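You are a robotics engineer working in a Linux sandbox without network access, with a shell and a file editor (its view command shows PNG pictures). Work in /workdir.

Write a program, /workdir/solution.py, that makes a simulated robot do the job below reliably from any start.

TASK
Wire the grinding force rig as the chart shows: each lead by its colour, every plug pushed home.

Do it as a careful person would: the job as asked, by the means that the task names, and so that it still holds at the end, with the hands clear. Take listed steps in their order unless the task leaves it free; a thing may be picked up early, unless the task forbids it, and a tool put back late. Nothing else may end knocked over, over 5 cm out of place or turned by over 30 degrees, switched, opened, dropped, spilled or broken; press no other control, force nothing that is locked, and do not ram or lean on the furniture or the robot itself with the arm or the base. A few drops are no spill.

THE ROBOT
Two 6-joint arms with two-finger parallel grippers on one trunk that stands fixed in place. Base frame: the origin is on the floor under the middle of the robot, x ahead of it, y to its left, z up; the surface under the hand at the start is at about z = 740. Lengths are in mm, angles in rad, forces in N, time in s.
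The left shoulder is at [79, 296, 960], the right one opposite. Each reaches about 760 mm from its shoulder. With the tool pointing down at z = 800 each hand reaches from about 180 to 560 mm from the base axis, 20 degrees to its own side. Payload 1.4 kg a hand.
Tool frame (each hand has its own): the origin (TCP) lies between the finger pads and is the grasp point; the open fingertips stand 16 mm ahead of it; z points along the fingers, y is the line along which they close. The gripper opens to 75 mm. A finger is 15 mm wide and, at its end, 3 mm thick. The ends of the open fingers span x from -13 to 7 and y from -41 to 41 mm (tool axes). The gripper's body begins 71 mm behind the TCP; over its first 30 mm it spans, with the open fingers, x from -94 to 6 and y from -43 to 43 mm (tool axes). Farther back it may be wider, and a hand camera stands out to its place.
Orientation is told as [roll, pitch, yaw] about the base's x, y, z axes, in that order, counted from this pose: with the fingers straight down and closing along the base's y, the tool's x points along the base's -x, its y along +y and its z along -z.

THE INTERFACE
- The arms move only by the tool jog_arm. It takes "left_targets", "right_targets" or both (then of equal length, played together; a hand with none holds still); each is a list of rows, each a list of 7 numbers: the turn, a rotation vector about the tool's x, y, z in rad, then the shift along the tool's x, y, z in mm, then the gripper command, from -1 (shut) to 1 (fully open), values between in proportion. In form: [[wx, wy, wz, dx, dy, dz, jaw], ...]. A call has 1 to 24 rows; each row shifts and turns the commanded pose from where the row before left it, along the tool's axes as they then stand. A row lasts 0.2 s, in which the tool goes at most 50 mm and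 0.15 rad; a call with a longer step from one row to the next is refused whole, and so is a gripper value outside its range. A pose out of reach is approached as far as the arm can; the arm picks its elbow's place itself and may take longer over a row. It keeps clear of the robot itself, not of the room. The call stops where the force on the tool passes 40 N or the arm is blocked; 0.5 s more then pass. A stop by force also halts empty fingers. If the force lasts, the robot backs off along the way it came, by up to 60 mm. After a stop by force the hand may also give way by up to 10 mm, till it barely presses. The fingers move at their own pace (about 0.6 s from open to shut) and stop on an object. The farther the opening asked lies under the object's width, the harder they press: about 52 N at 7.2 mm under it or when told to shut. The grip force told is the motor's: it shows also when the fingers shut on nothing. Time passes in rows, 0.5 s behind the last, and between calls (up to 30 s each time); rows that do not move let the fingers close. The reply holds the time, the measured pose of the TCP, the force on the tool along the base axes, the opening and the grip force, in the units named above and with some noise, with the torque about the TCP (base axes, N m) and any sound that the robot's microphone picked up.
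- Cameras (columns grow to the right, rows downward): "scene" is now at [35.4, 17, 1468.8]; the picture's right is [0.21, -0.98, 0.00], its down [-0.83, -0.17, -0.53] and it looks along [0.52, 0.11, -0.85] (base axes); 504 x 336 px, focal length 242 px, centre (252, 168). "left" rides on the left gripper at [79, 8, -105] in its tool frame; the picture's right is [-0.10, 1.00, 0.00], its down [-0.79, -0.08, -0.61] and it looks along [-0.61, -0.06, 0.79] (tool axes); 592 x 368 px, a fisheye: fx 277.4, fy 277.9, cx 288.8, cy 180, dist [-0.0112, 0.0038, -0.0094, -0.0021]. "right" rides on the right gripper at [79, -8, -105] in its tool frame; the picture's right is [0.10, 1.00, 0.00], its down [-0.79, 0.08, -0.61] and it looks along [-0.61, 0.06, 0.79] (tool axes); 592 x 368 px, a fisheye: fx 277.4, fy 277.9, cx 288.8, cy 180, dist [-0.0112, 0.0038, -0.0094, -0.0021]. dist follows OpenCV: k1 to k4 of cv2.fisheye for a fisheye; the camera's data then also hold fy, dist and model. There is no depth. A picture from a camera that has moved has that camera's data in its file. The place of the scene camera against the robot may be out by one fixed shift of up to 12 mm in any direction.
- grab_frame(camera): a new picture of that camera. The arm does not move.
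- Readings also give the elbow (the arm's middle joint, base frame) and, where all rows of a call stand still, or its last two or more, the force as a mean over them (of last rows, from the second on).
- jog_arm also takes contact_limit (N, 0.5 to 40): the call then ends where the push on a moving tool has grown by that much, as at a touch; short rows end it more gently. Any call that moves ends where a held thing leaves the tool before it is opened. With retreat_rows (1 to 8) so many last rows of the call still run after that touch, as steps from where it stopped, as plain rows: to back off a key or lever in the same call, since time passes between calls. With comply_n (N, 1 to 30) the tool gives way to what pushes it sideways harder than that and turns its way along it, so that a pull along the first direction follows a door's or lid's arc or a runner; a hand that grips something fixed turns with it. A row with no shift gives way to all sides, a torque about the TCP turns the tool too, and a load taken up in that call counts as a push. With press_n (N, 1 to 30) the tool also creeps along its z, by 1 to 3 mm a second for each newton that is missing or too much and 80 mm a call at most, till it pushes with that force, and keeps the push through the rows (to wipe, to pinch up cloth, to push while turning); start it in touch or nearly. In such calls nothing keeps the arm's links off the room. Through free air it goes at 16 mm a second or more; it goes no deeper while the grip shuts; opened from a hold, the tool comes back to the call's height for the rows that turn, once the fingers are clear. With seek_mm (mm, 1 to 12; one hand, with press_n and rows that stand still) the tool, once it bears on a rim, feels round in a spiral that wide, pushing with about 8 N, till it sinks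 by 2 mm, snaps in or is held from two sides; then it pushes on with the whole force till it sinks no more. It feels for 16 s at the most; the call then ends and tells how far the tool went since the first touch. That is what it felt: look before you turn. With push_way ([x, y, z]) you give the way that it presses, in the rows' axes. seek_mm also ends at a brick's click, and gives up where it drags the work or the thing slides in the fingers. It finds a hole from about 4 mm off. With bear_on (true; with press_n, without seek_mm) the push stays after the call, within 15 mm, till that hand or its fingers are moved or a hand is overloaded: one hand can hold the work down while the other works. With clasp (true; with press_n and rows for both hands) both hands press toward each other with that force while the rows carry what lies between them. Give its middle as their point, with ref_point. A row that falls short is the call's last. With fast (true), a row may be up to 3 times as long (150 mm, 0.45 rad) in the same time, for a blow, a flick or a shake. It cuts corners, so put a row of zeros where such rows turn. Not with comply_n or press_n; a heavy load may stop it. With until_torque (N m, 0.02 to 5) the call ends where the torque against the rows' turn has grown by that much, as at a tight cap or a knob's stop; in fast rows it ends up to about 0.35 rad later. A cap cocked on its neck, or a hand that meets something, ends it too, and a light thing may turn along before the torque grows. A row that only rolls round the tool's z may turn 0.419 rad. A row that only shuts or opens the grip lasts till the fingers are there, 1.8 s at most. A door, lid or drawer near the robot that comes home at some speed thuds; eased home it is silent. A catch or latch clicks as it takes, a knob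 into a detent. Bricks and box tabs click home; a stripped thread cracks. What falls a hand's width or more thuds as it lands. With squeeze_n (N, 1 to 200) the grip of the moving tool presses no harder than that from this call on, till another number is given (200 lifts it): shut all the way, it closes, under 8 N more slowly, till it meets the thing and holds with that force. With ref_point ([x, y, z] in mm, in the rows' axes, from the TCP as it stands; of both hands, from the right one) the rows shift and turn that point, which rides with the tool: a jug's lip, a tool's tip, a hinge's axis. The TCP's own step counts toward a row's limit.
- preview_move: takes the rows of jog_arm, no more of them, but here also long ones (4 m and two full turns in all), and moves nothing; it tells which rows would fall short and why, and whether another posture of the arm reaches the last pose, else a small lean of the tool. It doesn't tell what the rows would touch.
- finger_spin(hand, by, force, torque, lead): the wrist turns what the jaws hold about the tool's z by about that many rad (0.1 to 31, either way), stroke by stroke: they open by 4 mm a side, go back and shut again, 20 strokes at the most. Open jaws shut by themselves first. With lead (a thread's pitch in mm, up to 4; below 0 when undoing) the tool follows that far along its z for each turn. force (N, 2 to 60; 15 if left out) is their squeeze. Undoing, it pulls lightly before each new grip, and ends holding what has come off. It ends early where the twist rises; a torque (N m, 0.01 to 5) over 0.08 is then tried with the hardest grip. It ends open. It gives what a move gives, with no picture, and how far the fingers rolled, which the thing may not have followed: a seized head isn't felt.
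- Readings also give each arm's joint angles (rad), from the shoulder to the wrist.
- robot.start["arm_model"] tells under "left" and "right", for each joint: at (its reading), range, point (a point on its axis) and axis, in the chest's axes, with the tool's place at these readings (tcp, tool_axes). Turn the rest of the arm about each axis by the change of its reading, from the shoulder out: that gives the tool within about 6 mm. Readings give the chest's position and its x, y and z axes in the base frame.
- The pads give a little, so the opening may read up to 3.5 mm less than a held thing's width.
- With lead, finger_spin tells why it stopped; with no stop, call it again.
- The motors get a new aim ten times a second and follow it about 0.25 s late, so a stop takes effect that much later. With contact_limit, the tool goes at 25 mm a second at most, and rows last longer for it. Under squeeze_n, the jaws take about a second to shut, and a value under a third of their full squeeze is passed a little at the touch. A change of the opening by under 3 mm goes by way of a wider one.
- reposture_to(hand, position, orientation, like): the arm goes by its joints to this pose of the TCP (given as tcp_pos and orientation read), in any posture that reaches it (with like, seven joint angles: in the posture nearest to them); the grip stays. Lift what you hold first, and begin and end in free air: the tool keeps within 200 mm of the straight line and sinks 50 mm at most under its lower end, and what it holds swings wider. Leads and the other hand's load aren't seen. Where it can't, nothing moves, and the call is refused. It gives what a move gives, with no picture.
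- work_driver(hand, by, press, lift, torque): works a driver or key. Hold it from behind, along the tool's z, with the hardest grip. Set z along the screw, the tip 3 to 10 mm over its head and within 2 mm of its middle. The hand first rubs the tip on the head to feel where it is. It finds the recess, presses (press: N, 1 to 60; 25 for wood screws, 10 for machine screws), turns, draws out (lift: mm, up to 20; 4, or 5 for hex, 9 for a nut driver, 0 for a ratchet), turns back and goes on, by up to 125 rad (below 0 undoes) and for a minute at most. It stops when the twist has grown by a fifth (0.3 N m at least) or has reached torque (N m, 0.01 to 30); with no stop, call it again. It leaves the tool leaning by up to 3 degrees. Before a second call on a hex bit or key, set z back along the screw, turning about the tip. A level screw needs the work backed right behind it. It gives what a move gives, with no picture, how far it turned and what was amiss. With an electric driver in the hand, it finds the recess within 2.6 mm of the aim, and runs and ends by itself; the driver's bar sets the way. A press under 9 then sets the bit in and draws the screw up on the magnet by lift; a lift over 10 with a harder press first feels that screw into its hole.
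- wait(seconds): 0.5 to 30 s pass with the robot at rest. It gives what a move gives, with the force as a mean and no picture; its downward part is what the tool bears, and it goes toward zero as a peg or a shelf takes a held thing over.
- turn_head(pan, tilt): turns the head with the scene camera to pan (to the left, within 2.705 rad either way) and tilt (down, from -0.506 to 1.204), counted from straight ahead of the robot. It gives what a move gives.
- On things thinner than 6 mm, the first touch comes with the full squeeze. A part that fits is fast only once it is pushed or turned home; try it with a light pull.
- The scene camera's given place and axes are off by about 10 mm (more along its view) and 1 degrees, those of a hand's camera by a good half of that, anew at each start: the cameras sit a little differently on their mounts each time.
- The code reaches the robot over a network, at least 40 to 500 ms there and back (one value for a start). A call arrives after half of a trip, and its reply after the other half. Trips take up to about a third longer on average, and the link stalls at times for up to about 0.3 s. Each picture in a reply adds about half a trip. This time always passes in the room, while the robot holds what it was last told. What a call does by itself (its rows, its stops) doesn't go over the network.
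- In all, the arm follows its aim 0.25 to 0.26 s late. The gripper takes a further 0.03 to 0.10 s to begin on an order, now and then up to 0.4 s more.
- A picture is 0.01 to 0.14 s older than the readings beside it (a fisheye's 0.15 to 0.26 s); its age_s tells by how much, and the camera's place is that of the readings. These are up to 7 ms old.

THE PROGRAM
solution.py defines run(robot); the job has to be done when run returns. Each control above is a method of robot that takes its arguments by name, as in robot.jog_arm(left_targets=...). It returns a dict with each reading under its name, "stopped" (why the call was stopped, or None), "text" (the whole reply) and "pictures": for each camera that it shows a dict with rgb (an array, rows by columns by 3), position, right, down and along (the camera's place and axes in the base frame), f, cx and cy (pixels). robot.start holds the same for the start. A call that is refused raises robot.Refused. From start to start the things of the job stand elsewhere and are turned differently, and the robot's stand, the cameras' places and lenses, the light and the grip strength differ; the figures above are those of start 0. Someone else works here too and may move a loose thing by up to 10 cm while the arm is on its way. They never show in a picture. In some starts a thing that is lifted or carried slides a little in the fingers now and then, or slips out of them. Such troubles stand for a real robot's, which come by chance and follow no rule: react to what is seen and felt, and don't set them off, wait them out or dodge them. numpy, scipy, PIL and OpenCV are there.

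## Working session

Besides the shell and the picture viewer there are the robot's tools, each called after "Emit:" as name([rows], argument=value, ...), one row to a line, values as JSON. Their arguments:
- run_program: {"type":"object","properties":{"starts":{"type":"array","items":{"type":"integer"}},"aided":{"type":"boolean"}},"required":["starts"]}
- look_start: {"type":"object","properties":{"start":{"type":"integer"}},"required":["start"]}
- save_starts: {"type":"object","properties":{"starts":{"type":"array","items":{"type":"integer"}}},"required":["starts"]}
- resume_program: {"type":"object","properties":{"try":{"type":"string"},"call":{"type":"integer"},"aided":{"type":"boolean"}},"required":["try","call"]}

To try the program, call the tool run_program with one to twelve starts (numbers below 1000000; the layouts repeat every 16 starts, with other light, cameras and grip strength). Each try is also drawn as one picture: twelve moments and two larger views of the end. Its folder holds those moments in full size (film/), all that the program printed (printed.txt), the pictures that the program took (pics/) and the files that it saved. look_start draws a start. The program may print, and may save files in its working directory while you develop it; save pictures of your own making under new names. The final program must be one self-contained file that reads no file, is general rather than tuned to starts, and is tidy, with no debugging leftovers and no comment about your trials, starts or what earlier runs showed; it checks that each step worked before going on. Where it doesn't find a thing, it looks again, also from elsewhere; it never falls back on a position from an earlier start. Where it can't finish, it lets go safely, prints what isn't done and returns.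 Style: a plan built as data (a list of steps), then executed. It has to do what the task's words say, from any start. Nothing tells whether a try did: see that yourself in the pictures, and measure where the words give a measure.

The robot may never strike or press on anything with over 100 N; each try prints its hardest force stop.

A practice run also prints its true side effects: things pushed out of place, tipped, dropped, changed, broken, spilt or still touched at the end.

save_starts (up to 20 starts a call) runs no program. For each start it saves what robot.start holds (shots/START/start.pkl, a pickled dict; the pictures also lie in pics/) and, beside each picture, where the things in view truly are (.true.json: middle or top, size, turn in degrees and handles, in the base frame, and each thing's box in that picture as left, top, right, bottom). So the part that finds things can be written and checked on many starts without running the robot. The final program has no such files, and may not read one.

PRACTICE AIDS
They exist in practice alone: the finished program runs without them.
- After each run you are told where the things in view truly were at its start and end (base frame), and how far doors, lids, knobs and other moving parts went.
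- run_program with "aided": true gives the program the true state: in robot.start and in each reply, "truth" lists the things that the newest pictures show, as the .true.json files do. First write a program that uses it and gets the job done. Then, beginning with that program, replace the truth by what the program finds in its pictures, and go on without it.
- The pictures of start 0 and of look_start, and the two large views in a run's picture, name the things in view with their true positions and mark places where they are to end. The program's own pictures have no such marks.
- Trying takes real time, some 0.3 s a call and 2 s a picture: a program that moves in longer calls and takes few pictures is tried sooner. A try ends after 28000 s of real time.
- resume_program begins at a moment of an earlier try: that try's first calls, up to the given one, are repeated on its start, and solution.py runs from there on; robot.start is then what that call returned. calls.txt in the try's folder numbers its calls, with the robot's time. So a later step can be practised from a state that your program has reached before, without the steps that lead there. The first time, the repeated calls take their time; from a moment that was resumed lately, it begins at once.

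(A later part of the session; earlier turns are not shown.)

```bash
cd /workdir && cat src/p4_rig.py src/p5_leads.py
```

```text
# ---------------------------------------------------------------- the rig

Sighting = namedtuple("Sighting", "view device offsets pixels")


def on_front(pose, offsets):
    """Points at socket height on the front of a device whose front's middle is at pose = (x, y, yaw)."""
    return np.array([pose[0], pose[1], SOCKET_Z]) + np.multiply.outer(offsets, rightward(pose[2]))


def off_sight(seen, pose, higher=0.0):
    """How far the sockets of a device in this pose lie off the lines along which they were seen."""
    return np.cross(on_front(pose, seen.offsets) + higher * UP - seen.view.place, seen.view.rays(seen.pixels))


def box_corners(pose, left, right, near, far, low, high):
    return np.array([[pose[0], pose[1], TABLE] + u * rightward(pose[2]) + v * heading(pose[2]) + w * UP
                     for u in (left, right) for v in (near, far) for w in (low, high)])


def hand_points(opening):
    """Points on the edges of the fingers, the gripper's body, the wrist and the camera, in the tool frame."""
    half = opening / 2
    sections = [(z, front, 5.5, half + thick) for z, front, thick in FINGER]
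    sections += [(-60, -80, 5.5, max(half + 32, 46)), (-71, -94, 6, 46), (-101, -94, 6, 46), (-170, -80, -10, 35)]
    table = np.array(sections)[::-1]
    points = []
    for z in np.r_[np.linspace(16, -101, 17), -135, -170]:
        front, rear, side = (np.interp(z, table[:, 0], table[:, k]) for k in (1, 2, 3))
        points += [[x, y, z] for x in np.linspace(front, rear, 5) for y in (-side, 0, side)]
    points += [[x, y, z] for x in (64, 96) for y in (-24, 0, 24) for z in (-125, -90)]
    return np.array(points)


class Rig:
    """Where the devices stand and what is plugged in; their sockets also calibrate the arms."""

    def __init__(self):
        self.poses = {}
        self.plugged = {}

    def socket(self, socket):
        device, label = socket
        return on_front(self.poses[device], RIG[device].sockets[label]), self.poses[device][2]

    def corner(self, device, end):
        """A device's left (-1) or right (1) front corner on the bench, and the ways along its front and its side."""
        pose = self.poses[device]
        return on_front(pose, end * RIG[device].width / 2) * [1, 1, 0] + TABLE * UP, -end * rightward(pose[2]), heading(pose[2])

    def sightings(self, view):
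        """The rings of this view, sorted to their sockets."""
        rings, found = find_rings(view), []
        for device, box in RIG.items():
            free = np.array([u for label, u in box.sockets.items() if (device, label) not in self.plugged], float)
            pixels = np.array([ring.pixel for ring in rings if ring.device == device])
            if not len(free) or not len(pixels):
                continue
            spots = view.on_plane(pixels, SOCKET_Z * UP, UP)
            order = np.argsort(-spots[:, 1])
            gaps = np.linalg.norm(np.diff(spots[order], axis=0), axis=1)
            if len(pixels) == len(free) and (abs(gaps / np.diff(free) - 1) < 0.25).all():
                found.append(Sighting(view, device, free, pixels[order]))
            elif device in self.poses:
                expected = on_front(self.poses[device], free)
                spots = view.on_plane(pixels, expected[0], heading(self.poses[device][2]))
                misses = np.linalg.norm(expected[:, None] - spots, axis=2)
                near = misses.min(1) < 12
                if near.any():
                    found.append(Sighting(view, device, free[near], pixels[misses.argmin(1)[near]]))
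        return found

    def place_roughly(self, seen):
        spots = seen.view.on_plane(seen.pixels, SOCKET_Z * UP, UP)
        yaw = self.poses[seen.device][2] if seen.device in self.poses else 0.0
        if len(spots) > 1:
            yaw = np.arctan2(*(spots[-1] - spots[0])[:2] * [1, -1])
        middle = spots.mean(0) - seen.offsets.mean() * rightward(yaw)
        self.poses[seen.device] = np.array([middle[0], middle[1], yaw])

    def calibrate(self, arm, sightings, tips, devices):
        """Fit the arm's errors and the devices' poses to all sightings; return each one's misfit in pixels."""
        joints, slack = np.array([[seen.view.q, seen.view.slack] for seen in sightings]).transpose(1, 0, 2)
        which = np.concatenate([[k] * len(seen.offsets) for k, seen in enumerate(sightings)])
        pixels = np.vstack([seen.pixels for seen in sightings])
        lens, count = sightings[0].view.lens, len(ERROR_USUAL)
        start = np.array([self.poses[device] for device in devices])

        def unpack(x):
            poses = start + x[count:].reshape(-1, 3) * [50, 50, 0.5]
            return ERROR_USUAL + x[:count] * ERROR_SPREAD, dict(zip(devices, poses))

        def misfit(errors, poses):
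            places, axes = arm.camera_pose(joints, slack, errors)
            points = np.vstack([on_front(poses[seen.device], seen.offsets) for seen in sightings])
            return lens(np.einsum("ni,nij->nj", points - places[which], axes[which])) - pixels

        def residuals(x, outlier):
            errors, poses = unpack(x)
            rings = misfit(errors, poses).ravel()
            place, axes = arm.camera_mount(errors)
            fingers = [lens((point - place) @ axes) - pixel for point, pixel in tips]
            return np.r_[rings / 0.3 / (1 + (rings / outlier) ** 2) ** 0.33, np.ravel(fingers) / 0.3, x]

        x = np.r_[(arm.errors - ERROR_USUAL) / ERROR_SPREAD, np.zeros(start.size)]
        for outlier in (5.0, 0.8):
            x = least_squares(residuals, x, args=(outlier,), max_nfev=25, ftol=1e-4).x
        arm.errors, poses = unpack(x)
        self.poses.update(poses)
        for seen in sightings:
            seen.view.update()
        off = np.linalg.norm(misfit(arm.errors, poses), axis=1)
        return np.array([np.median(off[which == k]) for k in range(len(sightings))])

    def face(self, sightings):
        """Turn a device about its one free socket till its front looks the same in all these sightings of it."""
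        device, offset = sightings[0].device, sightings[0].offsets[0]
        box, ring = RIG[device], on_front(self.poses[device], offset)
        across, up = np.arange(4 - box.width / 2, box.width / 2 - 4) - offset, np.arange(-36, 26)
        images = [(np.log(seen.view.rgb.mean(-1) + 15), cv2.dilate(seen.view.fingers(), np.ones((9, 9))))
                  for seen in sightings]

        def likeness(yaw):
            fronts = []
            for (view, _, _, pixels), (grey, fingers) in zip(sightings, images):
                points = plane_grid(view.on_plane(pixels[0], ring, heading(yaw)), rightward(yaw), UP, across, up)
                front = view.sample(points, grey)
                detail = np.clip(cv2.GaussianBlur(front, (0, 0), 1) - cv2.GaussianBlur(front, (0, 0), 3), -0.15, 0.15)
                fronts.append(unit((detail * (view.shows(points) & (view.sample(points, fingers) < 0.5))).ravel()))
            return sum(a @ b for a, b in combinations(fronts, 2))

        yaw = max(np.linspace(-0.9, 0.9, 73), key=likeness)
        self.poses[device] = np.r_[(ring - offset * rightward(yaw))[:2], yaw]

    def misplaced(self, seen):
        """How far these rings are from where their device is thought to stand."""
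        return np.linalg.norm(off_sight(seen, self.poses[seen.device]), axis=1).max()

    def follow(self, sightings, spread=(2.0, 2.0, 0.02)):
        """Bring a device's pose up to date from new sightings of it."""
        before = self.poses[sightings[0].device]

        def residuals(x):
            off = np.vstack([off_sight(seen, x[:3], x[3]) for seen in sightings])
            return np.r_[off.ravel() / 0.3, (x[:3] - before) / spread, x[3] / 0.9]

        self.poses[sightings[0].device] = least_squares(residuals, np.r_[before, 0]).x[:3]

    def solids(self):
        """Everything to keep clear of, as (pose, left, right, near, far, low, high)."""
        solids = [(pose, -RIG[name].width / 2, RIG[name].width / 2, 0, RIG[name].depth, 0, RIG[name].height)
                  for name, pose in self.poses.items()]
        if "heat probe" in self.poses:
            solids.append((self.poses["heat probe"], -45, 45, 30, 60, 70, 127))
        for device, label in self.plugged:
            offset = RIG[device].sockets[label]
            solids.append((self.poses[device], offset - 7, offset + 7, -45, 0, 32, 47))
        return solids

    def distance(self, points):
        """How far each point is from the nearest solid or the space under it; below zero inside."""
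        nearest = np.full(points.shape[:-1], 1000.0)
        for pose, left, right, near, far, _, high in self.solids():
            local = points - [pose[0], pose[1], TABLE]
            u, v = local @ rightward(pose[2]), local @ heading(pose[2])
            out = np.stack([np.maximum(left - u, u - right), np.maximum(near - v, v - far), local[..., 2] - high], -1)
            nearest = np.minimum(nearest, np.linalg.norm(np.maximum(out, 0), axis=-1) + np.minimum(out.max(-1), 0))
        return nearest

    def hidden(self, view):
        """Mask of the pixels that the solids cover."""
        mask = np.zeros(view.rgb.shape[:2], np.float32)
        shares = np.linspace(0, 1, 5)[:, None, None, None]
        for solid in self.solids():
            corners = box_corners(*solid)
            points = (corners * shares + corners[:, None] * (1 - shares)).reshape(-1, 3)
            points = points[unit(points - view.place) @ view.axes[:, 2] > 0.2]
            if len(points) > 2:
                fill_hull(mask, view.pixels(points))
        return mask


# ---------------------------------------------------------------- finding leads

BARREL_RADIUS, BARREL_HALF, PIN_TIP, BOOT_END = 6.0, 15.0, 25.0, 25.0  # a plug, from its barrel's middle
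LYING_Z = TABLE + BARREL_RADIUS
SHORTEST_LEAD, LONGEST_LEAD = 280.0, 410.0
NEAREST_EDGE, FARTHEST_EDGE = 200.0, 260.0  # where the bench may begin
YAWS = np.linspace(-np.pi, np.pi, 48, endpoint=False)
AHEAD = np.array([heading(yaw) for yaw in YAWS])

Plug = namedtuple("Plug", "centre yaw score covered", defaults=[False])


def colour_share(rgb, colour):
    """From 0 to 1: how much of each pixel has this strong colour, whatever the light on it."""
    red, green, blue = np.moveaxis(rgb, -1, 0)
    excess, full = {
        "red": (red - np.maximum(1.5 * green - 0.5 * blue, blue), 0.62),
        "green": (green - np.maximum(red, blue), 0.42),
        "blue": (blue - np.maximum(red, green), 0.42),
        "yellow": (np.minimum(red, 1.3 * green) - blue - np.maximum(green - red, 0), 0.62),
    }[colour]
    return np.clip(excess / (rgb.max(-1) + 12) / full, 0, 1)


def cylinder(centre, axis, radius, start, end):
    """Points on both rims of a cylinder."""
    side = unit(np.cross(axis, UP + [0.01, 0, 0]))
    angles = np.linspace(0, 2 * np.pi, 20, endpoint=False)[:, None]
    rim = centre + radius * (np.cos(angles) * side + np.sin(angles) * np.cross(side, axis))
    return np.vstack([rim + start * axis, rim + end * axis])


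class Bench:
    """A hand camera's picture laid flat on the bench, as a map of each lead's colour."""

    def __init__(self, view, rig, middle, reach, step=1.0):
        self.view, self.step = view, step
        self.corner = np.array([middle[0] - reach, middle[1] - reach, LYING_Z])
        steps = np.arange(0, 2 * reach, step)
        points = plane_grid(self.corner, heading(0), heading(np.pi / 2), steps, steps)
        covered = cv2.dilate(np.maximum(rig.hidden(view), view.fingers()), np.ones((7, 7)))
        self.seen = view.shows(points) & (view.sample(points, covered) < 0.5)
        self.rgb = view.sample(points)
        self.maps = {colour: colour_share(self.rgb, colour) * self.seen for colour in CHART if colour != "white"}
        self.maps["white"] = self.white_share() * (points[..., 0] > self.front_edge() + 6)
        self.hanging = {colour: rig.socket(socket) for socket, colour in rig.plugged.items()}
        self.covers = {colour: self.cover(colour) for colour in CHART}

    def front_edge(self):
        """The x of the bench's front edge: the last long, sharp line across the picture near the robot."""
        xs = np.arange(NEAREST_EDGE, FARTHEST_EDGE)
        points = plane_grid(self.view.place * [0, 1, 0] + TABLE * UP, heading(0), rightward(0), xs, np.arange(-200, 200, 4))
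        light, shown = np.log(self.view.sample(points).mean(-1) + 15), self.view.shows(points)
        shown = shown[:, 4:] & shown[:, :-4]
        sharp = (abs(light[:, 4:] - light[:, :-4]) > 0.12) & shown
        return xs[2:-2][sharp.sum(0) > np.maximum(0.6 * shown.sum(0), 12)].max(initial=NEAREST_EDGE)

    def white_share(self):
        """White is what is narrow and much lighter than the bench on both sides of it."""
        grey = self.rgb.min(-1) + 6
        plain = (self.seen & (grey > 0.6 * self.rgb.max(-1))).astype(np.float32)
        light, weight = (cv2.GaussianBlur(image, (0, 0), 12 / self.step) for image in (grey * plain, plain))
        bench = np.where(plain > 0, grey, light / (weight + 1e-6))
        bench = cv2.resize(bench, None, fx=0.5, fy=0.5, interpolation=cv2.INTER_AREA).clip(0, 255).astype(np.uint8)
        disc = cv2.getStructuringElement(cv2.MORPH_ELLIPSE, (int(13 / self.step) | 1,) * 2)
        bench = np.maximum(cv2.medianBlur(bench, int(22 / self.step) | 1), cv2.morphologyEx(bench, cv2.MORPH_OPEN, disc))
        excess = (grey / np.maximum(cv2.resize(bench, grey.shape[::-1]), 25) - 1) * plain
        top = cv2.dilate(cv2.GaussianBlur(excess, (0, 0), 1.0 / self.step), np.ones((int(7 / self.step) | 1,) * 2))
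        return np.clip((excess / np.maximum(top, 0.4) - 0.25) / 0.5, 0, 1)

    def cover(self, colour):
        """Mask of where a lead may be. A plugged one hangs in the air, nearer to the camera than the map has it."""
        _, labels, stats, _ = cv2.connectedComponentsWithStats((self.maps[colour] > 0.5).astype(np.uint8))
        large = stats[:, cv2.CC_STAT_AREA] * self.step ** 2 > (110 if colour == "white" else 20)
        mask = (large[labels] & (labels > 0)).astype(np.uint8)
        heights = np.arange(0, 38 if colour in self.hanging else 1, 3)
        nadir, scales = self.cells(self.view.place), 1 - heights / (self.view.place[2] - LYING_Z)
        return np.max([cv2.warpAffine(mask, np.c_[k * np.eye(2), (1 - k) * nadir], mask.shape) for k in scales], 0)

    def others(self, colour, among=CHART):
        return np.max([self.covers[other] * (other != colour and other in among) for other in CHART], 0)

    def cells(self, points):
        return (points[..., :2] - self.corner[:2]) / self.step

    def at(self, image, points, outside=0):
        """Values of a map at a two-dimensional array of points."""
        columns, rows = np.moveaxis(self.cells(points).astype(np.float32), -1, 0)
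        return cv2.remap(np.asarray(image, np.float32), columns, rows, cv2.INTER_LINEAR, borderValue=outside)

    def silhouette(self, centre, yaw):
        """Outlines, in cells, of the barrel and the boot of a plug that lies there."""
        place = self.view.place
        for shape in ((BARREL_RADIUS, -BARREL_HALF, BARREL_HALF), (3.5, -BOOT_END, -BARREL_HALF)):
            rays = cylinder(centre, heading(yaw), *shape) - place
            yield self.cells(place + rays * (LYING_Z - place[2]) / rays[:, 2:])

    def fit_plug(self, colour, centre, yaw):
        """The plug whose outline fits best near this guess; its score tells how well."""
        half = int(56 / self.step)
        corner = np.round(self.cells(centre)).astype(int) - half
        shape = (2 * half + 1,) * 2
        columns, rows = np.meshgrid(*(np.arange(shape[0], dtype=np.float32) + np.float32(c) for c in corner))
        share, seen = (cv2.remap(image.astype(np.float32), columns, rows, cv2.INTER_NEAREST)
                       for image in (self.maps[colour], self.seen))
        gain = share - 0.1 - 0.4 * seen

        def mask(x):
            barrel, boot = self.silhouette(centre + [x[0], x[1], 0], yaw + x[2] / 20)
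            return np.maximum(outline(barrel, corner, shape), outline(boot, corner, shape))

        x = minimize(lambda x: -(mask(x) * gain).sum(), np.zeros(3), method="Nelder-Mead",
                     options={"initial_simplex": np.vstack([np.zeros(3), 3 * np.eye(3)]), "xatol": 0.1, "fatol": 1e9}).x
        inside = mask(x)
        rim = cv2.dilate(inside, np.ones((int(6 / self.step) * 2 + 1,) * 2)) - inside
        score = (inside * share).sum() / (inside.sum() + 1) - (rim * (share + 0.5 - 0.5 * seen)).sum() / (rim.sum() + 1)
        return Plug(centre + [x[0], x[1], 0], wrap(yaw + x[2] / 20), score)

    def clutter(self, colour, spot, yaw, opening, radius, ahead):
        """Area (mm2) of other cables at a part of a lead, where the fingers would catch them."""
        along, across = np.arange(-16, ahead + 1.0), np.arange(-opening / 2 - 4, opening / 2 + 4.1)
        points = plane_grid(spot, rightward(yaw), heading(yaw), across, along)
        own = self.at(self.maps[colour], points) * (abs(across) > radius + 5.5)
        return (np.maximum(self.at(self.others(colour), points), own) > 0.5).sum()

    def room(self, taken):
        """Map of the distance to a mask."""
        return np.minimum(cv2.distanceTransform((taken == 0).astype(np.uint8), cv2.DIST_L2, 3), 1000) * self.step

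    def headroom(self, colour, spots):
        """For each of a row of spots, how far aside of it the nearest other lead hangs."""
        return self.at(self.room(self.others(colour, self.hanging)), spots[None], 1000)[0]

    def runs_under(self, colour, corner, along, back):
        """Whether a lead meets both sides of a device's corner without going round it."""
        steps = np.arange(-14, 120.0)[:, None]
        lines = np.array([steps * along - 14 * back, steps * back - 14 * along, -0.25 * abs(steps) * (along + back)])
        at_front, at_side, round_it = self.at(self.maps[colour], corner + lines).max(1) > 0.5
        return at_front and at_side and not round_it

    def beyond(self, colour, spot, reach):
        """Mask of a lead but for its part within reach of a spot."""
        (rows, columns), (column, row) = np.indices(self.seen.shape), self.cells(spot)
        return (self.maps[colour] > 0.5) & (np.hypot(columns - column, rows - row) * self.step > reach)

    def peaks(self, colour, blur, spacing):
        """Spots where a colour lies thickest, the thickest first."""
        thick = cv2.GaussianBlur(self.maps[colour].astype(np.float32), (0, 0), blur / self.step)
        cells = np.argwhere((thick > 0.42) & (thick == cv2.dilate(thick, np.ones((int(spacing / self.step),) * 2))))
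        return [self.corner + np.array([column, row, 0]) * self.step
                for row, column in sorted(cells, key=lambda cell: -thick[tuple(cell)])]

    def round_about(self, colour, spot, forward, sideways):
        """Mean of a colour over a pattern of points, for each of the pattern's turns about a spot."""
        spokes = [AHEAD * f + np.cross(AHEAD, UP) * s for f in forward for s in sideways]
        return self.at(self.maps[colour], spot + np.stack(spokes, 1)).mean(1)

    def cable(self, colour, spot, yaw):
        """A cable's course from a spot on, followed in steps of 6 mm and across short gaps."""
        course, lost = [spot], 0
        while lost < 6 and len(course) < 75:
            fits = self.round_about(colour, course[-1], (4, 8, 12), (-1.5, 0, 1.5)) - 0.25 * wrap(YAWS - yaw) ** 2
            yaw = YAWS[fits.argmax()]
            course.append(course[-1] + 6 * heading(yaw))
            lost = 0 if fits.max() > 0.3 else lost + 1
        return np.array(course[:len(course) - lost])

    def tail(self, colour, plug):
        """The cable's course from a plug on."""
        return self.cable(colour, plug.centre - BOOT_END * heading(plug.yaw), plug.yaw + np.pi)

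    def courses(self, colour):
        """The stretches of a lead's cable that are in view."""
        found = []
        for spot in self.peaks(colour, 2.0, 20)[:20]:
            if spot[0] > NEAREST_EDGE and all(apart(course, spot).min() > 10 for course in found):
                yaw = YAWS[self.round_about(colour, spot, (-12, -6, 6, 12), (-1, 1)).argmax()]
                found.append(np.vstack([self.cable(colour, spot, yaw + np.pi)[:0:-1], self.cable(colour, spot, yaw)]))
        return [course for course in found if len(course) > 10]

    def plug_at(self, colour, spot):
        """The plug that a thick spot would be; it scores less where the colour runs on ahead, or no cable behind."""
        fits = (self.round_about(colour, spot, (-12, -6, 6, 12), (-3, 3))
                + self.round_about(colour, spot, (-25, -30, -35, -40), (-1, 1))
                - self.round_about(colour, spot, (32, 37, 42), (-1, 1))
                - self.round_about(colour, spot, (-8, 0, 8), (-12, 12)))
        plug = self.fit_plug(colour, spot, YAWS[fits.argmax()])
        ahead, across = heading(plug.yaw), rightward(plug.yaw)
        onward = self.round_about(colour, plug.centre + BARREL_HALF * ahead, (15, 19, 23), (0,))
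        top = plane_grid(plug.centre, across, ahead, np.arange(-4, 5), np.arange(-20, 12))
        tail = self.tail(colour, plug)
        bare = len(tail) < 6 and self.shows(tail[-1], 12)
        score = plug.score - 0.2 * onward[abs(wrap(YAWS - plug.yaw)) < 1].max() - 0.15 * bare
        return plug._replace(score=score, covered=self.at(self.others(colour), top).mean() > 0.06)

    def plugs(self, colour):
        """The loose plugs of a colour, the clearest first."""
        found = []
        for spot in self.peaks(colour, 5.5, 25)[:6]:
            plug = self.plug_at(colour, spot)
            clear = plug.score > (0.58 if self.behind_own_end(colour, plug) else 0.42)
            if clear and plug.centre[0] > NEAREST_EDGE and all(apart(plug.centre, old.centre) > 14 for old in found):
                found.append(plug)
        return sorted(found, key=lambda plug: -plug.score)

    def behind_own_end(self, colour, plug):
        """Whether the lead's plugged end, which looks thick from near by, stands in the line of sight."""
        if colour not in self.hanging:
            return False
        point, yaw = self.hanging[colour]
        end = point - np.arange(0, 81, 10)[:, None] * heading(yaw) - self.view.place
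        return np.linalg.norm(np.cross(end, unit(plug.centre - self.view.place)), axis=1).min() < 25

    def shows(self, spot, reach=30):
        steps = np.linspace(-reach, reach, 7)
        return self.at(self.seen, plane_grid(spot, heading(0), rightward(0), steps, steps)).mean() > 0.95


class Hold(namedtuple("Hold", "centre pitch")):
    """A plug in the fingers: its barrel's middle in the tool frame, and the hand's pitch at which it is level."""

    @property
    def axis(self):
        return attitude(0, self.pitch)[0]

    @property
    def tip(self):
        return self.centre + PIN_TIP * self.axis

    def pose(self, tip, yaw, roll=0.0, nod=0.0):
        rot = attitude(yaw, self.pitch + nod, roll)
        return tip - rot @ self.tip, rot

    def as_seen(self, view):
        """The hold that this picture shows: from the top of the barrel's front rim and the bottom of its rear rim."""
        place, axes = view.arm.camera_mount(view.arm.errors)
        upward, shifts = attitude(0, self.pitch)[2], np.arange(-7, 7.01, 0.25)

        def edge(along, radius, angles):
            spokes = np.cos(angles)[:, None] * upward + np.sin(angles)[:, None] * [0, 1, 0]
            centres = self.centre + along * self.axis + shifts[:, None, None] * upward - place
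            inner, outer = (np.log(view.sample(view.place + (centres + r * spokes) @ axes @ view.axes.T) + 15)
                            for r in (radius - 0.8, radius + 0.8))
            contrast = np.linalg.norm(2 * (inner - outer) - (inner - outer).mean(-1, keepdims=True), axis=-1)
            return np.sort(contrast, 1)[:, :len(angles) * 2 // 3].mean(1) - 0.003 * shifts ** 2

        sector = np.linspace(0.3, 1.1, 8)
        scores = (edge(BARREL_HALF, BARREL_RADIUS, np.linspace(-0.9, 0.9, 13))[:, None]
                  + edge(-BARREL_HALF, BARREL_RADIUS + 1, np.pi + np.r_[-sector, sector])
                  - 0.012 * (shifts[:, None] - shifts) ** 2)
        front, rear = shifts[list(np.unravel_index(scores.argmax(), scores.shape))]
        print('   hold', front, rear, round(scores.max(), 2)) #D
        if scores.max() < 0.22:
            raise Trouble("the plug does not sit in the fingers")
        return Hold(self.centre + (front + rear) / 2 * upward, self.pitch - np.arctan2(front - rear, 2 * BARREL_HALF))


def seated(view, point, yaw, colour):
    """Whether this picture shows a plug of this colour in the socket at that point."""
    barrel = view.sample(plane_grid(point, rightward(yaw), -heading(yaw), np.arange(-8, 9), np.arange(8, 28, 2)))
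    if colour == "white":
        share = (barrel.min(-1) > 0.75 * barrel.max(-1)) & (barrel.min(-1) > 0.8 * np.median(view.rgb))
    else:
        share = colour_share(barrel, colour) > 0.4
    ring = ring_near(view, point, yaw, 4) #D
    print('   seated', colour, round(share.mean(), 2), round(view.ring_score, 2)) #D
    return share.mean() > 0.25 and ring_near(view, point, yaw, 4) is None
```

```bash
cd /workdir && cat src/p2_view.py src/p3_rings.py src/e_log.py src/e_try.py src/e_unc.py src/e_push.py; cat show2.py; ls runs | tail -30
```

```text
# ---------------------------------------------------------------- cameras

def camera_axes(picture):
    return Rotation.from_matrix(np.array([picture[k] for k in ("right", "down", "along")]).T).as_matrix()


def white_balanced(rgb):
    """The picture without its colour cast, taking the bench and the wall for grey."""
    pixels = rgb[::3, ::3].reshape(-1, 3)
    pixels = pixels[(pixels.min(1) > 35) & (pixels.max(1) < 235) & (pixels.max(1) < 1.5 * pixels.min(1))]
    if not len(pixels):
        return rgb
    return rgb / np.median(pixels / pixels.mean(1, keepdims=True), 0)


class View:
    """A picture with its lens and, for a hand camera, the joints that it was taken at."""

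    def __init__(self, picture, arm=None, q=None, slack=None):
        self.rgb = white_balanced(np.asarray(picture["rgb"], np.float32))
        self.focal = np.array([picture["f"], picture.get("fy", picture["f"])])
        self.centre = np.array([picture["cx"], picture["cy"]])
        self.dist = picture.get("dist")
        self.arm, self.q, self.slack = arm, q, slack
        self.place, self.axes = np.array(picture["position"], float), camera_axes(picture)
        self.opening = arm.width if arm else None
        self.update()

    def update(self):
        if self.arm:
            self.place, self.axes = self.arm.camera_pose(self.q, self.slack, self.arm.errors)

    def stretch(self, angle):
        return 1 + sum(k * angle ** (2 * n + 2) for n, k in enumerate(self.dist))

    def lens(self, points):
        """Pixels of points given in the camera's own axes."""
        if self.dist is None:
            return points[..., :2] / points[..., 2:] * self.focal + self.centre
        side = np.linalg.norm(points[..., :2], axis=-1, keepdims=True) + 1e-9
        angle = np.minimum(np.arctan2(side, points[..., 2:]), 1.4)
        return points[..., :2] / side * angle * self.stretch(angle) * self.focal + self.centre

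    def pixels(self, points):
        return self.lens((points - self.place) @ self.axes)

    def rays(self, pixels):
        """Unit directions of pixels in the base frame."""
        xy = (pixels - self.centre) / self.focal
        if self.dist is None:
            return unit(np.concatenate([xy, np.ones_like(xy[..., :1])], -1)) @ self.axes.T
        angle = bent = np.linalg.norm(xy, axis=-1, keepdims=True)
        for _ in range(8):
            angle = bent / self.stretch(angle)
        return np.concatenate([unit(xy) * np.sin(angle), np.cos(angle)], -1) @ self.axes.T

    def on_plane(self, pixels, point, normal):
        rays = self.rays(pixels)
        return self.place + rays * ((point - self.place) @ normal / (rays @ normal))[..., None]

    def shows(self, points, margin=4):
        pixels = self.pixels(points)
        inside = ((pixels > margin) & (pixels < np.array(self.rgb.shape[1::-1]) - 1 - margin)).all(-1)
        return inside & (unit(points - self.place) @ self.axes[:, 2] > 0.55)

    def sample(self, points, image=None):
        """The picture's (or a same-sized image's) values at a two-dimensional array of points."""
        pixels = self.pixels(points).astype(np.float32)
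        return cv2.remap(self.rgb if image is None else image, pixels[..., 0], pixels[..., 1], cv2.INTER_LINEAR)

    def fingers(self):
        """Mask of the pixels that the hand's own fingers cover."""
        mask = np.zeros(self.rgb.shape[:2], np.float32)
        place, axes = self.arm.camera_mount(self.arm.errors)
        for side, sections in product((-1, 1), (FINGER[:2], FINGER[1:])):
            points = np.array([[x, side * (self.opening / 2 + y), z] for z, front, thick in sections
                               for x in (5.5, front) for y in (0, thick)])
            fill_hull(mask, self.lens((points - place) @ axes))
        return mask


def fill_hull(mask, pixels):
    cv2.fillConvexPoly(mask, cv2.convexHull(np.round(pixels).astype(np.int32)), 1.0)


def plane_grid(origin, across, down, columns, rows):
    return origin + columns[None, :, None] * across + rows[:, None, None] * down


def outline(pixels, corner, shape, fine=4):
    """Soft mask of the pixels' convex hull, in a window of this shape that begins at corner."""
    mask = np.zeros((shape[0] * fine, shape[1] * fine), np.uint8)
    hull = cv2.convexHull(np.round(((pixels - corner + 0.5) * fine - 0.5) * 16).astype(np.int32))
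    cv2.fillConvexPoly(mask, hull, 255, cv2.LINE_8, 4)
    return cv2.resize(mask, shape[::-1], interpolation=cv2.INTER_AREA).astype(np.float32) / 255


def peak(scores):
    """Column and row of the highest score, to a fraction of a step."""
    row, column = np.clip(np.unravel_index(scores.argmax(), scores.shape), 1, np.array(scores.shape) - 2)

    def vertex(a, b, c):
        return np.clip((a - c) / (2 * (a - 2 * b + c) - 1e-9), -1, 1)

    return np.array([column + vertex(*scores[row, column - 1:column + 2]),
                     row + vertex(*scores[row - 1:row + 2, column])])


# ---------------------------------------------------------------- finding sockets

Ring = namedtuple("Ring", "pixel device")
CIRCLE = np.linspace(0, 2 * np.pi, 12, endpoint=False)


def ring_colours(view, centres, yaw, scale=1.0):
    """Colours of the hole, the brass and the panel round each centre, on an upright panel facing yaw."""
    spokes = np.cos(CIRCLE)[:, None] * rightward(yaw) + np.sin(CIRCLE)[:, None] * UP
    radii = np.array([0.7, 1.8, 5.5, 6.5, 7.5, 10.8, 12.0]) * scale
    colours = view.sample(centres[:, None] + (radii[:, None, None] * spokes).reshape(-1, 3))
    colours = colours.reshape(len(centres), len(radii), len(CIRCLE), 3) + 4
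    return colours[:, :2].mean((1, 2)), colours[:, 2:5].mean(1), colours[:, 5:].mean(1)


def brassiness(colour):
    red, green, blue = np.moveaxis(colour, -1, 0)
    return np.minimum(red, 2.6 * green - 0.8 * red) - blue


def ring_score(hole, brass, panel):
    """High for a dark hole in a whole, even ring of brass that stands out from its panel."""
    level = brass[..., 0].mean(1)
    whole = np.sort(brassiness(brass), 1)[:, :4].mean(1) / level
    dark = (np.sort(brass[..., 0], 1)[:, :4].mean(1) - hole[:, 0]) / level
    distinct = np.median(brassiness(brass) - brassiness(panel), 1) / level
    return np.minimum(np.minimum(whole, 1.3 * dark), 1.3 * distinct)


def device_of(view, point, yaw):
    """Which device a ring belongs to, by the colour of the panel beside it."""
    beside = plane_grid(point, rightward(yaw), -UP, np.array([-22, -19, -16, 16, 19, 22]), np.arange(-4, 13, 4))
    red, _, blue = np.median(view.sample(beside), (0, 1)) + 4
    brass = ring_colours(view, point[None], yaw)[1][..., 0].mean()
    if red > 2.0 * blue:
        return "heat probe"
    if blue > 1.35 * red:
        return "amplifier"
    return "force plate" if blue > 0.72 * brass else "logger"


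def ring_middle(view, point, yaw, radius=9.5):
    """Pixel of the exact middle of the ring seen about at a point: where it is most symmetric."""
    steps = np.arange(-14, 14.01, 0.5)
    patch = view.sample(plane_grid(point, rightward(yaw), -UP, steps, steps))
    patch = cv2.GaussianBlur(np.dstack([patch[..., 0], 1.5 * brassiness(patch)]), (0, 0), 1.0)
    y, x = np.mgrid[-19:20, -19:20]
    inside = np.hypot(x, y) <= 2 * radius

    def lopsided(shift):
        part = [cv2.getRectSubPix(patch[..., c], (39, 39), (28 + shift[0], 28 + shift[1])) for c in (0, 1)]
        part = np.dstack(part)
        return ((part - part[::-1, ::-1])[inside] ** 2).mean()

    shift = minimize(lopsided, [0, 0], method="Nelder-Mead", bounds=[(-5, 5)] * 2,
                     options={"initial_simplex": [[0, 0], [1, 0], [0, 1]], "xatol": 0.03, "fatol": 1e9}).x / 2
    return view.pixels(point + shift[0] * rightward(yaw) - shift[1] * UP)


def ring_near(view, point, yaw, reach):
    """Pixel of the free ring that lies within reach of a point of its panel, or None."""
    steps = np.arange(-reach, reach + 0.1)
    centres = plane_grid(point, rightward(yaw), -UP, steps, steps).reshape(-1, 3)
    scores = ring_score(*ring_colours(view, centres, yaw))
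    view.ring_score = scores.max() #D
    return ring_middle(view, centres[scores.argmax()], yaw, 6.0) if scores.max() > 0.15 else None


def find_rings(view):
    """Every free socket that a hand camera's picture shows."""
    red = np.log(view.rgb[..., 0] + 12)
    spots = []
    for size in (1.3, 2.2, 3.6):
        dip = cv2.GaussianBlur(red, (0, 0), 2 * size) - cv2.GaussianBlur(red, (0, 0), size)
        spots.append(np.argwhere((dip > 0.025) & (dip == cv2.dilate(dip, np.ones((5, 5)))))[:, ::-1])
    spots = np.vstack(spots).astype(float)
    spots = spots[view.rays(spots)[:, 2] < -0.1]
    centres = view.on_plane(spots, SOCKET_Z * UP, UP)
    centres = centres[np.linalg.norm(centres - view.place, axis=1) < 480]
    if not len(centres):
        return []
    yaws = (-0.4, 0.0, 0.4)
    scores = np.array([np.max([ring_score(*ring_colours(view, centres, yaw, scale)) for scale in (0.86, 1, 1.16)], 0)
                       for yaw in yaws])
    rings, taken = [], []
    for k in np.argsort(-scores.max(0)):
        if scores[:, k].max() < 0.17:
            break
        if all(np.linalg.norm(centres[k] - other) > 22 for other in taken):
            yaw = yaws[scores[:, k].argmax()]
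            taken.append(centres[k])
            rings.append(Ring(ring_middle(view, centres[k], yaw), device_of(view, centres[k], yaw)))
    return rings


def find_fingertips(views):
    """Each open finger's tip: its place in the tool frame and its pixel, the same in all these views."""
    light = np.quantile([np.log(view.rgb.max(2) + 10) for view in views], 0.7, axis=0).astype(np.float32)
    place, axes = views[0].arm.mount
    tips, slack = [], 30
    for side in (-1, 1):
        wedge = np.array([[x, side * (37.5 + y), z] for z, front, thick in FINGER[:2]
                          for x in (5.5, front) for y in (0, thick)])
        pixels = views[0].lens((wedge - place) @ axes)
        left, top = np.round(pixels[0]).astype(int) - [15, 8]
        shape = cv2.GaussianBlur(outline(pixels, [left, top], (27, 31)), (0, 0), 0.9)
        window = light[top - slack:top + 27 + slack, left - slack:left + 31 + slack]
        scores = cv2.matchTemplate(window, -shape, cv2.TM_CCOEFF_NORMED)
        if scores.max() > 0.8:
            tips.append((wedge[0], pixels[0] + peak(scores) - slack))
    return tips

import pickle, traceback
np.set_printoptions(precision=2,suppress=True,linewidth=200)
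class Logged:
    def __init__(s,robot): s._r=robot; s.log=[]; s.extra=[]; s.n=0
    def __getattr__(s,k): return getattr(s._r,k)
    def grab_frame(s,camera):
        r=s._r.grab_frame(camera=camera); s.n+=1
        import inspect
        s.log.append([camera,r.get('truth'),'/'.join(f.function for f in inspect.stack()[2:4])]); return r
    def jog_arm(s,**k):
        s.n+=1
        if s.n>1000: raise RuntimeError('dev budget')
        return s._r.jog_arm(**k)
    def reposture_to(s,**k): s.n+=1; return s._r.reposture_to(**k)
    def turn_head(s,**k): s.n+=1; return s._r.turn_head(**k)
    def save(s):
        pickle.dump((s.log,{k:v for k,v in s._r.start.items() if k!='pictures'}),open('log.pkl','wb')); pickle.dump(s.extra,open('extra.pkl','wb'))
_run=run
def run(robot):
    import sys,time
    robot=Logged(robot); robot.out=sys.stdout; sys.stdout=open('trace.txt','w',buffering=1); t=time.time()
    try: _run(robot)
    except Exception: traceback.print_exc()
    sys.stdout.close();sys.stdout=robot.out
    print('real',round(time.time()-t),'cpu',round(time.process_time()),'pics',len(robot.log))
    robot.save()
def _exp(robot):
    job=Job(robot); job.survey('left'); job.search('left'); job.uncover('red'); job.connect('red'); job.connect('red')
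def run(robot):
    robot=Logged(robot); import sys; robot.out=sys.stdout;  sys.stdout=open('trace.txt','w',buffering=1)
    try: _exp(robot)
    except Exception: traceback.print_exc()
    robot.save(); sys.stdout=robot.out
def _exp(robot):
    job=Job(robot); job.survey('left'); arm=job.arms['left']; rig=job.rig; dev='force plate'
    first=rig.poses[dev].copy()
    corner=on_front(first,-85.0)*[1,1,0]+LYING_Z*UP
    job.look_down(arm,corner)
    for step in range(3):
        pose=rig.poses[dev]; yaw=pose[2]
        spot=on_front(pose,-68.0)+10*UP
        pivot=on_front(pose,85.0)+110*heading(yaw)
        way=unit(np.cross(UP,pivot-spot)*[1,1,0]); print('way',way)
        rot=attitude(yaw,1.1); tip=np.array([0,0,16.])
        arm.opening=0.0
        job.travel(arm,(spot-25*heading(yaw)-rot@tip,rot))
        arm.creep(tip,spot,heading(yaw),(15,8,3))
        force=6; gone=0
        for _ in range(25):
            q=arm.aim(spot+(gone+3)*way-rot@tip,rot,arm.slack,exact=False)
            if arm.trace([q+arm.lead_for(q,force*way,tip)]*2): print('stop'); break
            d=arm.where(tip)-spot; now=d@way
            print('  ',force,round(now,1),d-now*way,arm.reply['left_force'],turn_between(rot,arm.pose[1]))
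            if now<gone+2: force+=2
            gone=max(gone,now)
            if gone>24 or force>26: break
        arm.go((spot+gone*way-25*heading(yaw)-rot@tip,rot))
        job.relocate(arm,dev)
        print('pose',rig.poses[dev]-first, 'centre', rig.poses[dev][:2]+55*heading(rig.poses[dev][2])[:2]-first[:2]-55*heading(first[2])[:2])
        job.look_down(arm,corner); print('pic',len(robot.log)-1)
def run(robot):
    robot=Logged(robot); import sys; robot.out=sys.stdout;  sys.stdout=open('trace.txt','w',buffering=1)
    try: _exp(robot)
    except Exception: traceback.print_exc()
    robot.save(); sys.stdout=robot.out
from dev import *
run=sys.argv[1]; ks=[int(x) for x in sys.argv[2].split(',')]; cols=int(sys.argv[3]) if len(sys.argv)>3 else 3
d=f'runs/{run}'; log,st=pickle.load(open(d+'/log.pkl','rb'))
fs=[f for f in sorted(glob.glob(d+'/pics/*.png'),key=lambda f:int(os.path.basename(f).split('_')[0])) if not os.path.basename(f).startswith('000_')]
ims=[]
for k in ks:
    im=cv2.imread(fs[k])[:,:,::-1]
    if 'scene' not in fs[k]: im=im[::-1,::-1]
    ims.append(txt(np.ascontiguousarray(im),f'{k} {log[k][2]}',sz=.55,xy=(2,16)))
sheet(ims,cols,sc=float(sys.argv[4]) if len(sys.argv)>4 else min(1,2.7/cols))
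032_start36
032_start38
032_start39
032_start40
033_start39
034_start39
035_start32
035_start33
035_start35
035_start37
035_start41
035_start42
035_start43
035_start44
035_start45
035_start50
035_start54
035_start55
036_start4
037_start4
038_start4
039_start4
040_start45
041_start52
041_start61
041_start68
042_start36
042_start4
042_start52
042_start68
```

```bash
cd /workdir && grep -v lag runs/042_start52/trace.txt | head -120; python3 show2.py 042_start52 15,17,21,23,25,27 2
```

```text
left 8 17 [0.25 0.47 0.88 1.02] {'force plate': array([558.91, 355.42,   0.58]), 'amplifier': array([524.71, 121.76,  -0.01]), 'logger': array([513.68, -86.65,   0.04])}
{'red': [([479.0, 134.0], -101, 0.73), ([561.0, 533.0], 79, 0.68)], 'green': [([417.0, 57.0], -90, 0.73), ([417.0, 467.0], 90, 0.64)], 'blue': [([313.0, 132.0], -100, 0.78), ([390.0, 536.0], 79, 0.76)], 'white': [([341.0, 19.0], 92, 0.81)], 'yellow': [([391.0, -204.0], -87, 0.7), ([374.0, 83.0], 93, 0.7)]}
   UNDER force plate -1 0.11 pic 11
   nudge 8 2.352727708652694 -1.3084750373833889 3.207805786704853 [-5.3 -6.1 -0.7]
   nudge 8 2.6771096756779107 -1.9282999886813559 2.9224546023991707 [-9.2 -8.3  1.6]
   nudge 10 4.319245665535022 -3.2660156320812077 3.2846584504532075 [-8.3 -8.4  1.2]
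   nudge 10 4.469888530936698 -3.554930522814992 3.2615188459254796 [-9.5 -8.8  1.3]
   nudge 12 4.971691427265285 -3.7058489001753583 3.6735910683652264 [-11.3 -11.7   3. ]
   nudge 14 5.2295902175680595 -4.345152289751151 3.639872104615506 [-12.5 -12.8   2.1]
   nudge 16 5.998495218102136 -4.8554132466376245 4.528232954666009 [-13.3 -14.6   2.5]
   nudge 18 6.214987568440868 -5.169102642687209 4.720372221171942 [-15.5 -17.1   3.1]
   nudge 20 6.954576761961217 -5.595205488199002 4.840201854684892 [-16.3 -18.1   2.2]
      ! 39 stopped in row 2 (left hand): the arm was blocked (hand on something outside); the commanded pose is now the measured one
   relocate force plate
   moved [ 1.59 19.37 -0.12]
   UNDER force plate -1 0.11 pic 15
   nudge 8 1.6470364661696912 -2.0113610344883854 2.871419441250282 [-7.3 -7.9 -2.3]
   nudge 8 2.060412688662152 -2.5577865019124633 2.3188055774062377 [-12.8  -8.5   1.9]
   nudge 10 2.304338745521391 -2.853033499257253 3.1067064761706433 [-11.  -10.7   0.4]
   nudge 12 2.649914646268158 -3.1072984986117973 3.459875414831572 [-11.2 -10.7  -0.4]
   nudge 14 2.77936906709811 -3.2935769389046916 3.9083741683713242 [-13.6 -11.8  -0.2]
   nudge 16 3.4133054883786746 -3.8066899071988076 4.18825773220567 [-14.8 -14.4   0.7]
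   nudge 18 3.7107797383126213 -4.16521836999351 4.436054203637809 [-17.4 -15.2   0.4]
   nudge 20 4.281867197528191 -4.632321143470976 4.852717339350647 [-17.8 -16.4   0.5]
      ! 61 stopped in row 2 (left hand): the arm was blocked (hand on something outside); the commanded pose is now the measured one
   relocate force plate
   moved [ 0.98  9.49 -0.08]
   UNDER force plate -1 0.11 pic 19
   nudge 8 2.5622768616037717 -3.76533649688097 5.960148952722875 [-6.8 -5.8 -2.9]
   nudge 8 3.095726171844634 -4.529890931182193 5.864225285322277 [-11.3  -8.9   1.6]
   nudge 10 3.2230763258642265 -5.0520393971864115 5.94512546660917 [-12.5  -9.2   1.5]
   nudge 12 3.562248201262669 -5.388005639968082 6.3103996494699 [-14.7 -11.3   2.2]
   nudge 14 3.7633049732245762 -5.348678861862508 6.103505868105685 [-16.5 -12.4   2.4]
   nudge 16 4.355340720158354 -5.68293249910999 6.830939647243895 [-17.4 -13.5   1.8]
   nudge 18 4.79431672260129 -5.804337782391901 7.495276033729397 [-19.1 -14.1   1.5]
   nudge 20 5.150004302444483 -6.238157901714992 7.943557310016104 [-20.4 -16.3   1.9]
   nudge 22 5.367289249504092 -6.871763737301312 8.493075410466759 [-21.1 -16.4   1.1]
      ! 84 stopped in row 2 (left hand): the arm was blocked; the commanded pose is now the measured one
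   relocate force plate
   moved [ 3.19 13.26 -0.1 ]
   UNDER force plate -1 0.11 pic 23
   nudge 8 2.242629321054645 -4.727427893892425 3.233841635111503 [-10.4  -3.8   1.3]
   nudge 8 2.3982069029157858 -5.622058246220462 2.9000641301807946 [-14.7  -7.9   3.9]
   nudge 10 2.7439862700817024 -5.823686680962154 3.2901178227070886 [-12.7  -7.5   3.3]
   nudge 12 3.1262424572708563 -5.982833242070586 3.977151160979588 [-15.6  -9.3   2.9]
   nudge 14 3.524466798771982 -6.280863909057478 4.367276942306148 [-16.4 -10.    2.3]
   nudge 16 3.809253415078917 -6.384183921530648 4.493648782594391 [-18.2 -10.5   3.8]
   nudge 18 4.218111151338574 -6.789985421508647 5.11497953896378 [-20.4 -12.4   3.6]
   nudge 20 4.754515647270477 -6.858493142103261 5.553035407824154 [-21.3 -12.7   2.1]
   nudge 22 5.331956244932366 -7.219646521074274 5.958250919327838 [-25.5 -14.2   4.6]
      ! 107 stopped in row 2 (left hand): the arm was blocked; the commanded pose is now the measured one
   relocate force plate
   moved [ 5.65 12.63 -0.1 ]
   UNDER force plate -1 0.018422250872668633 pic 27
```

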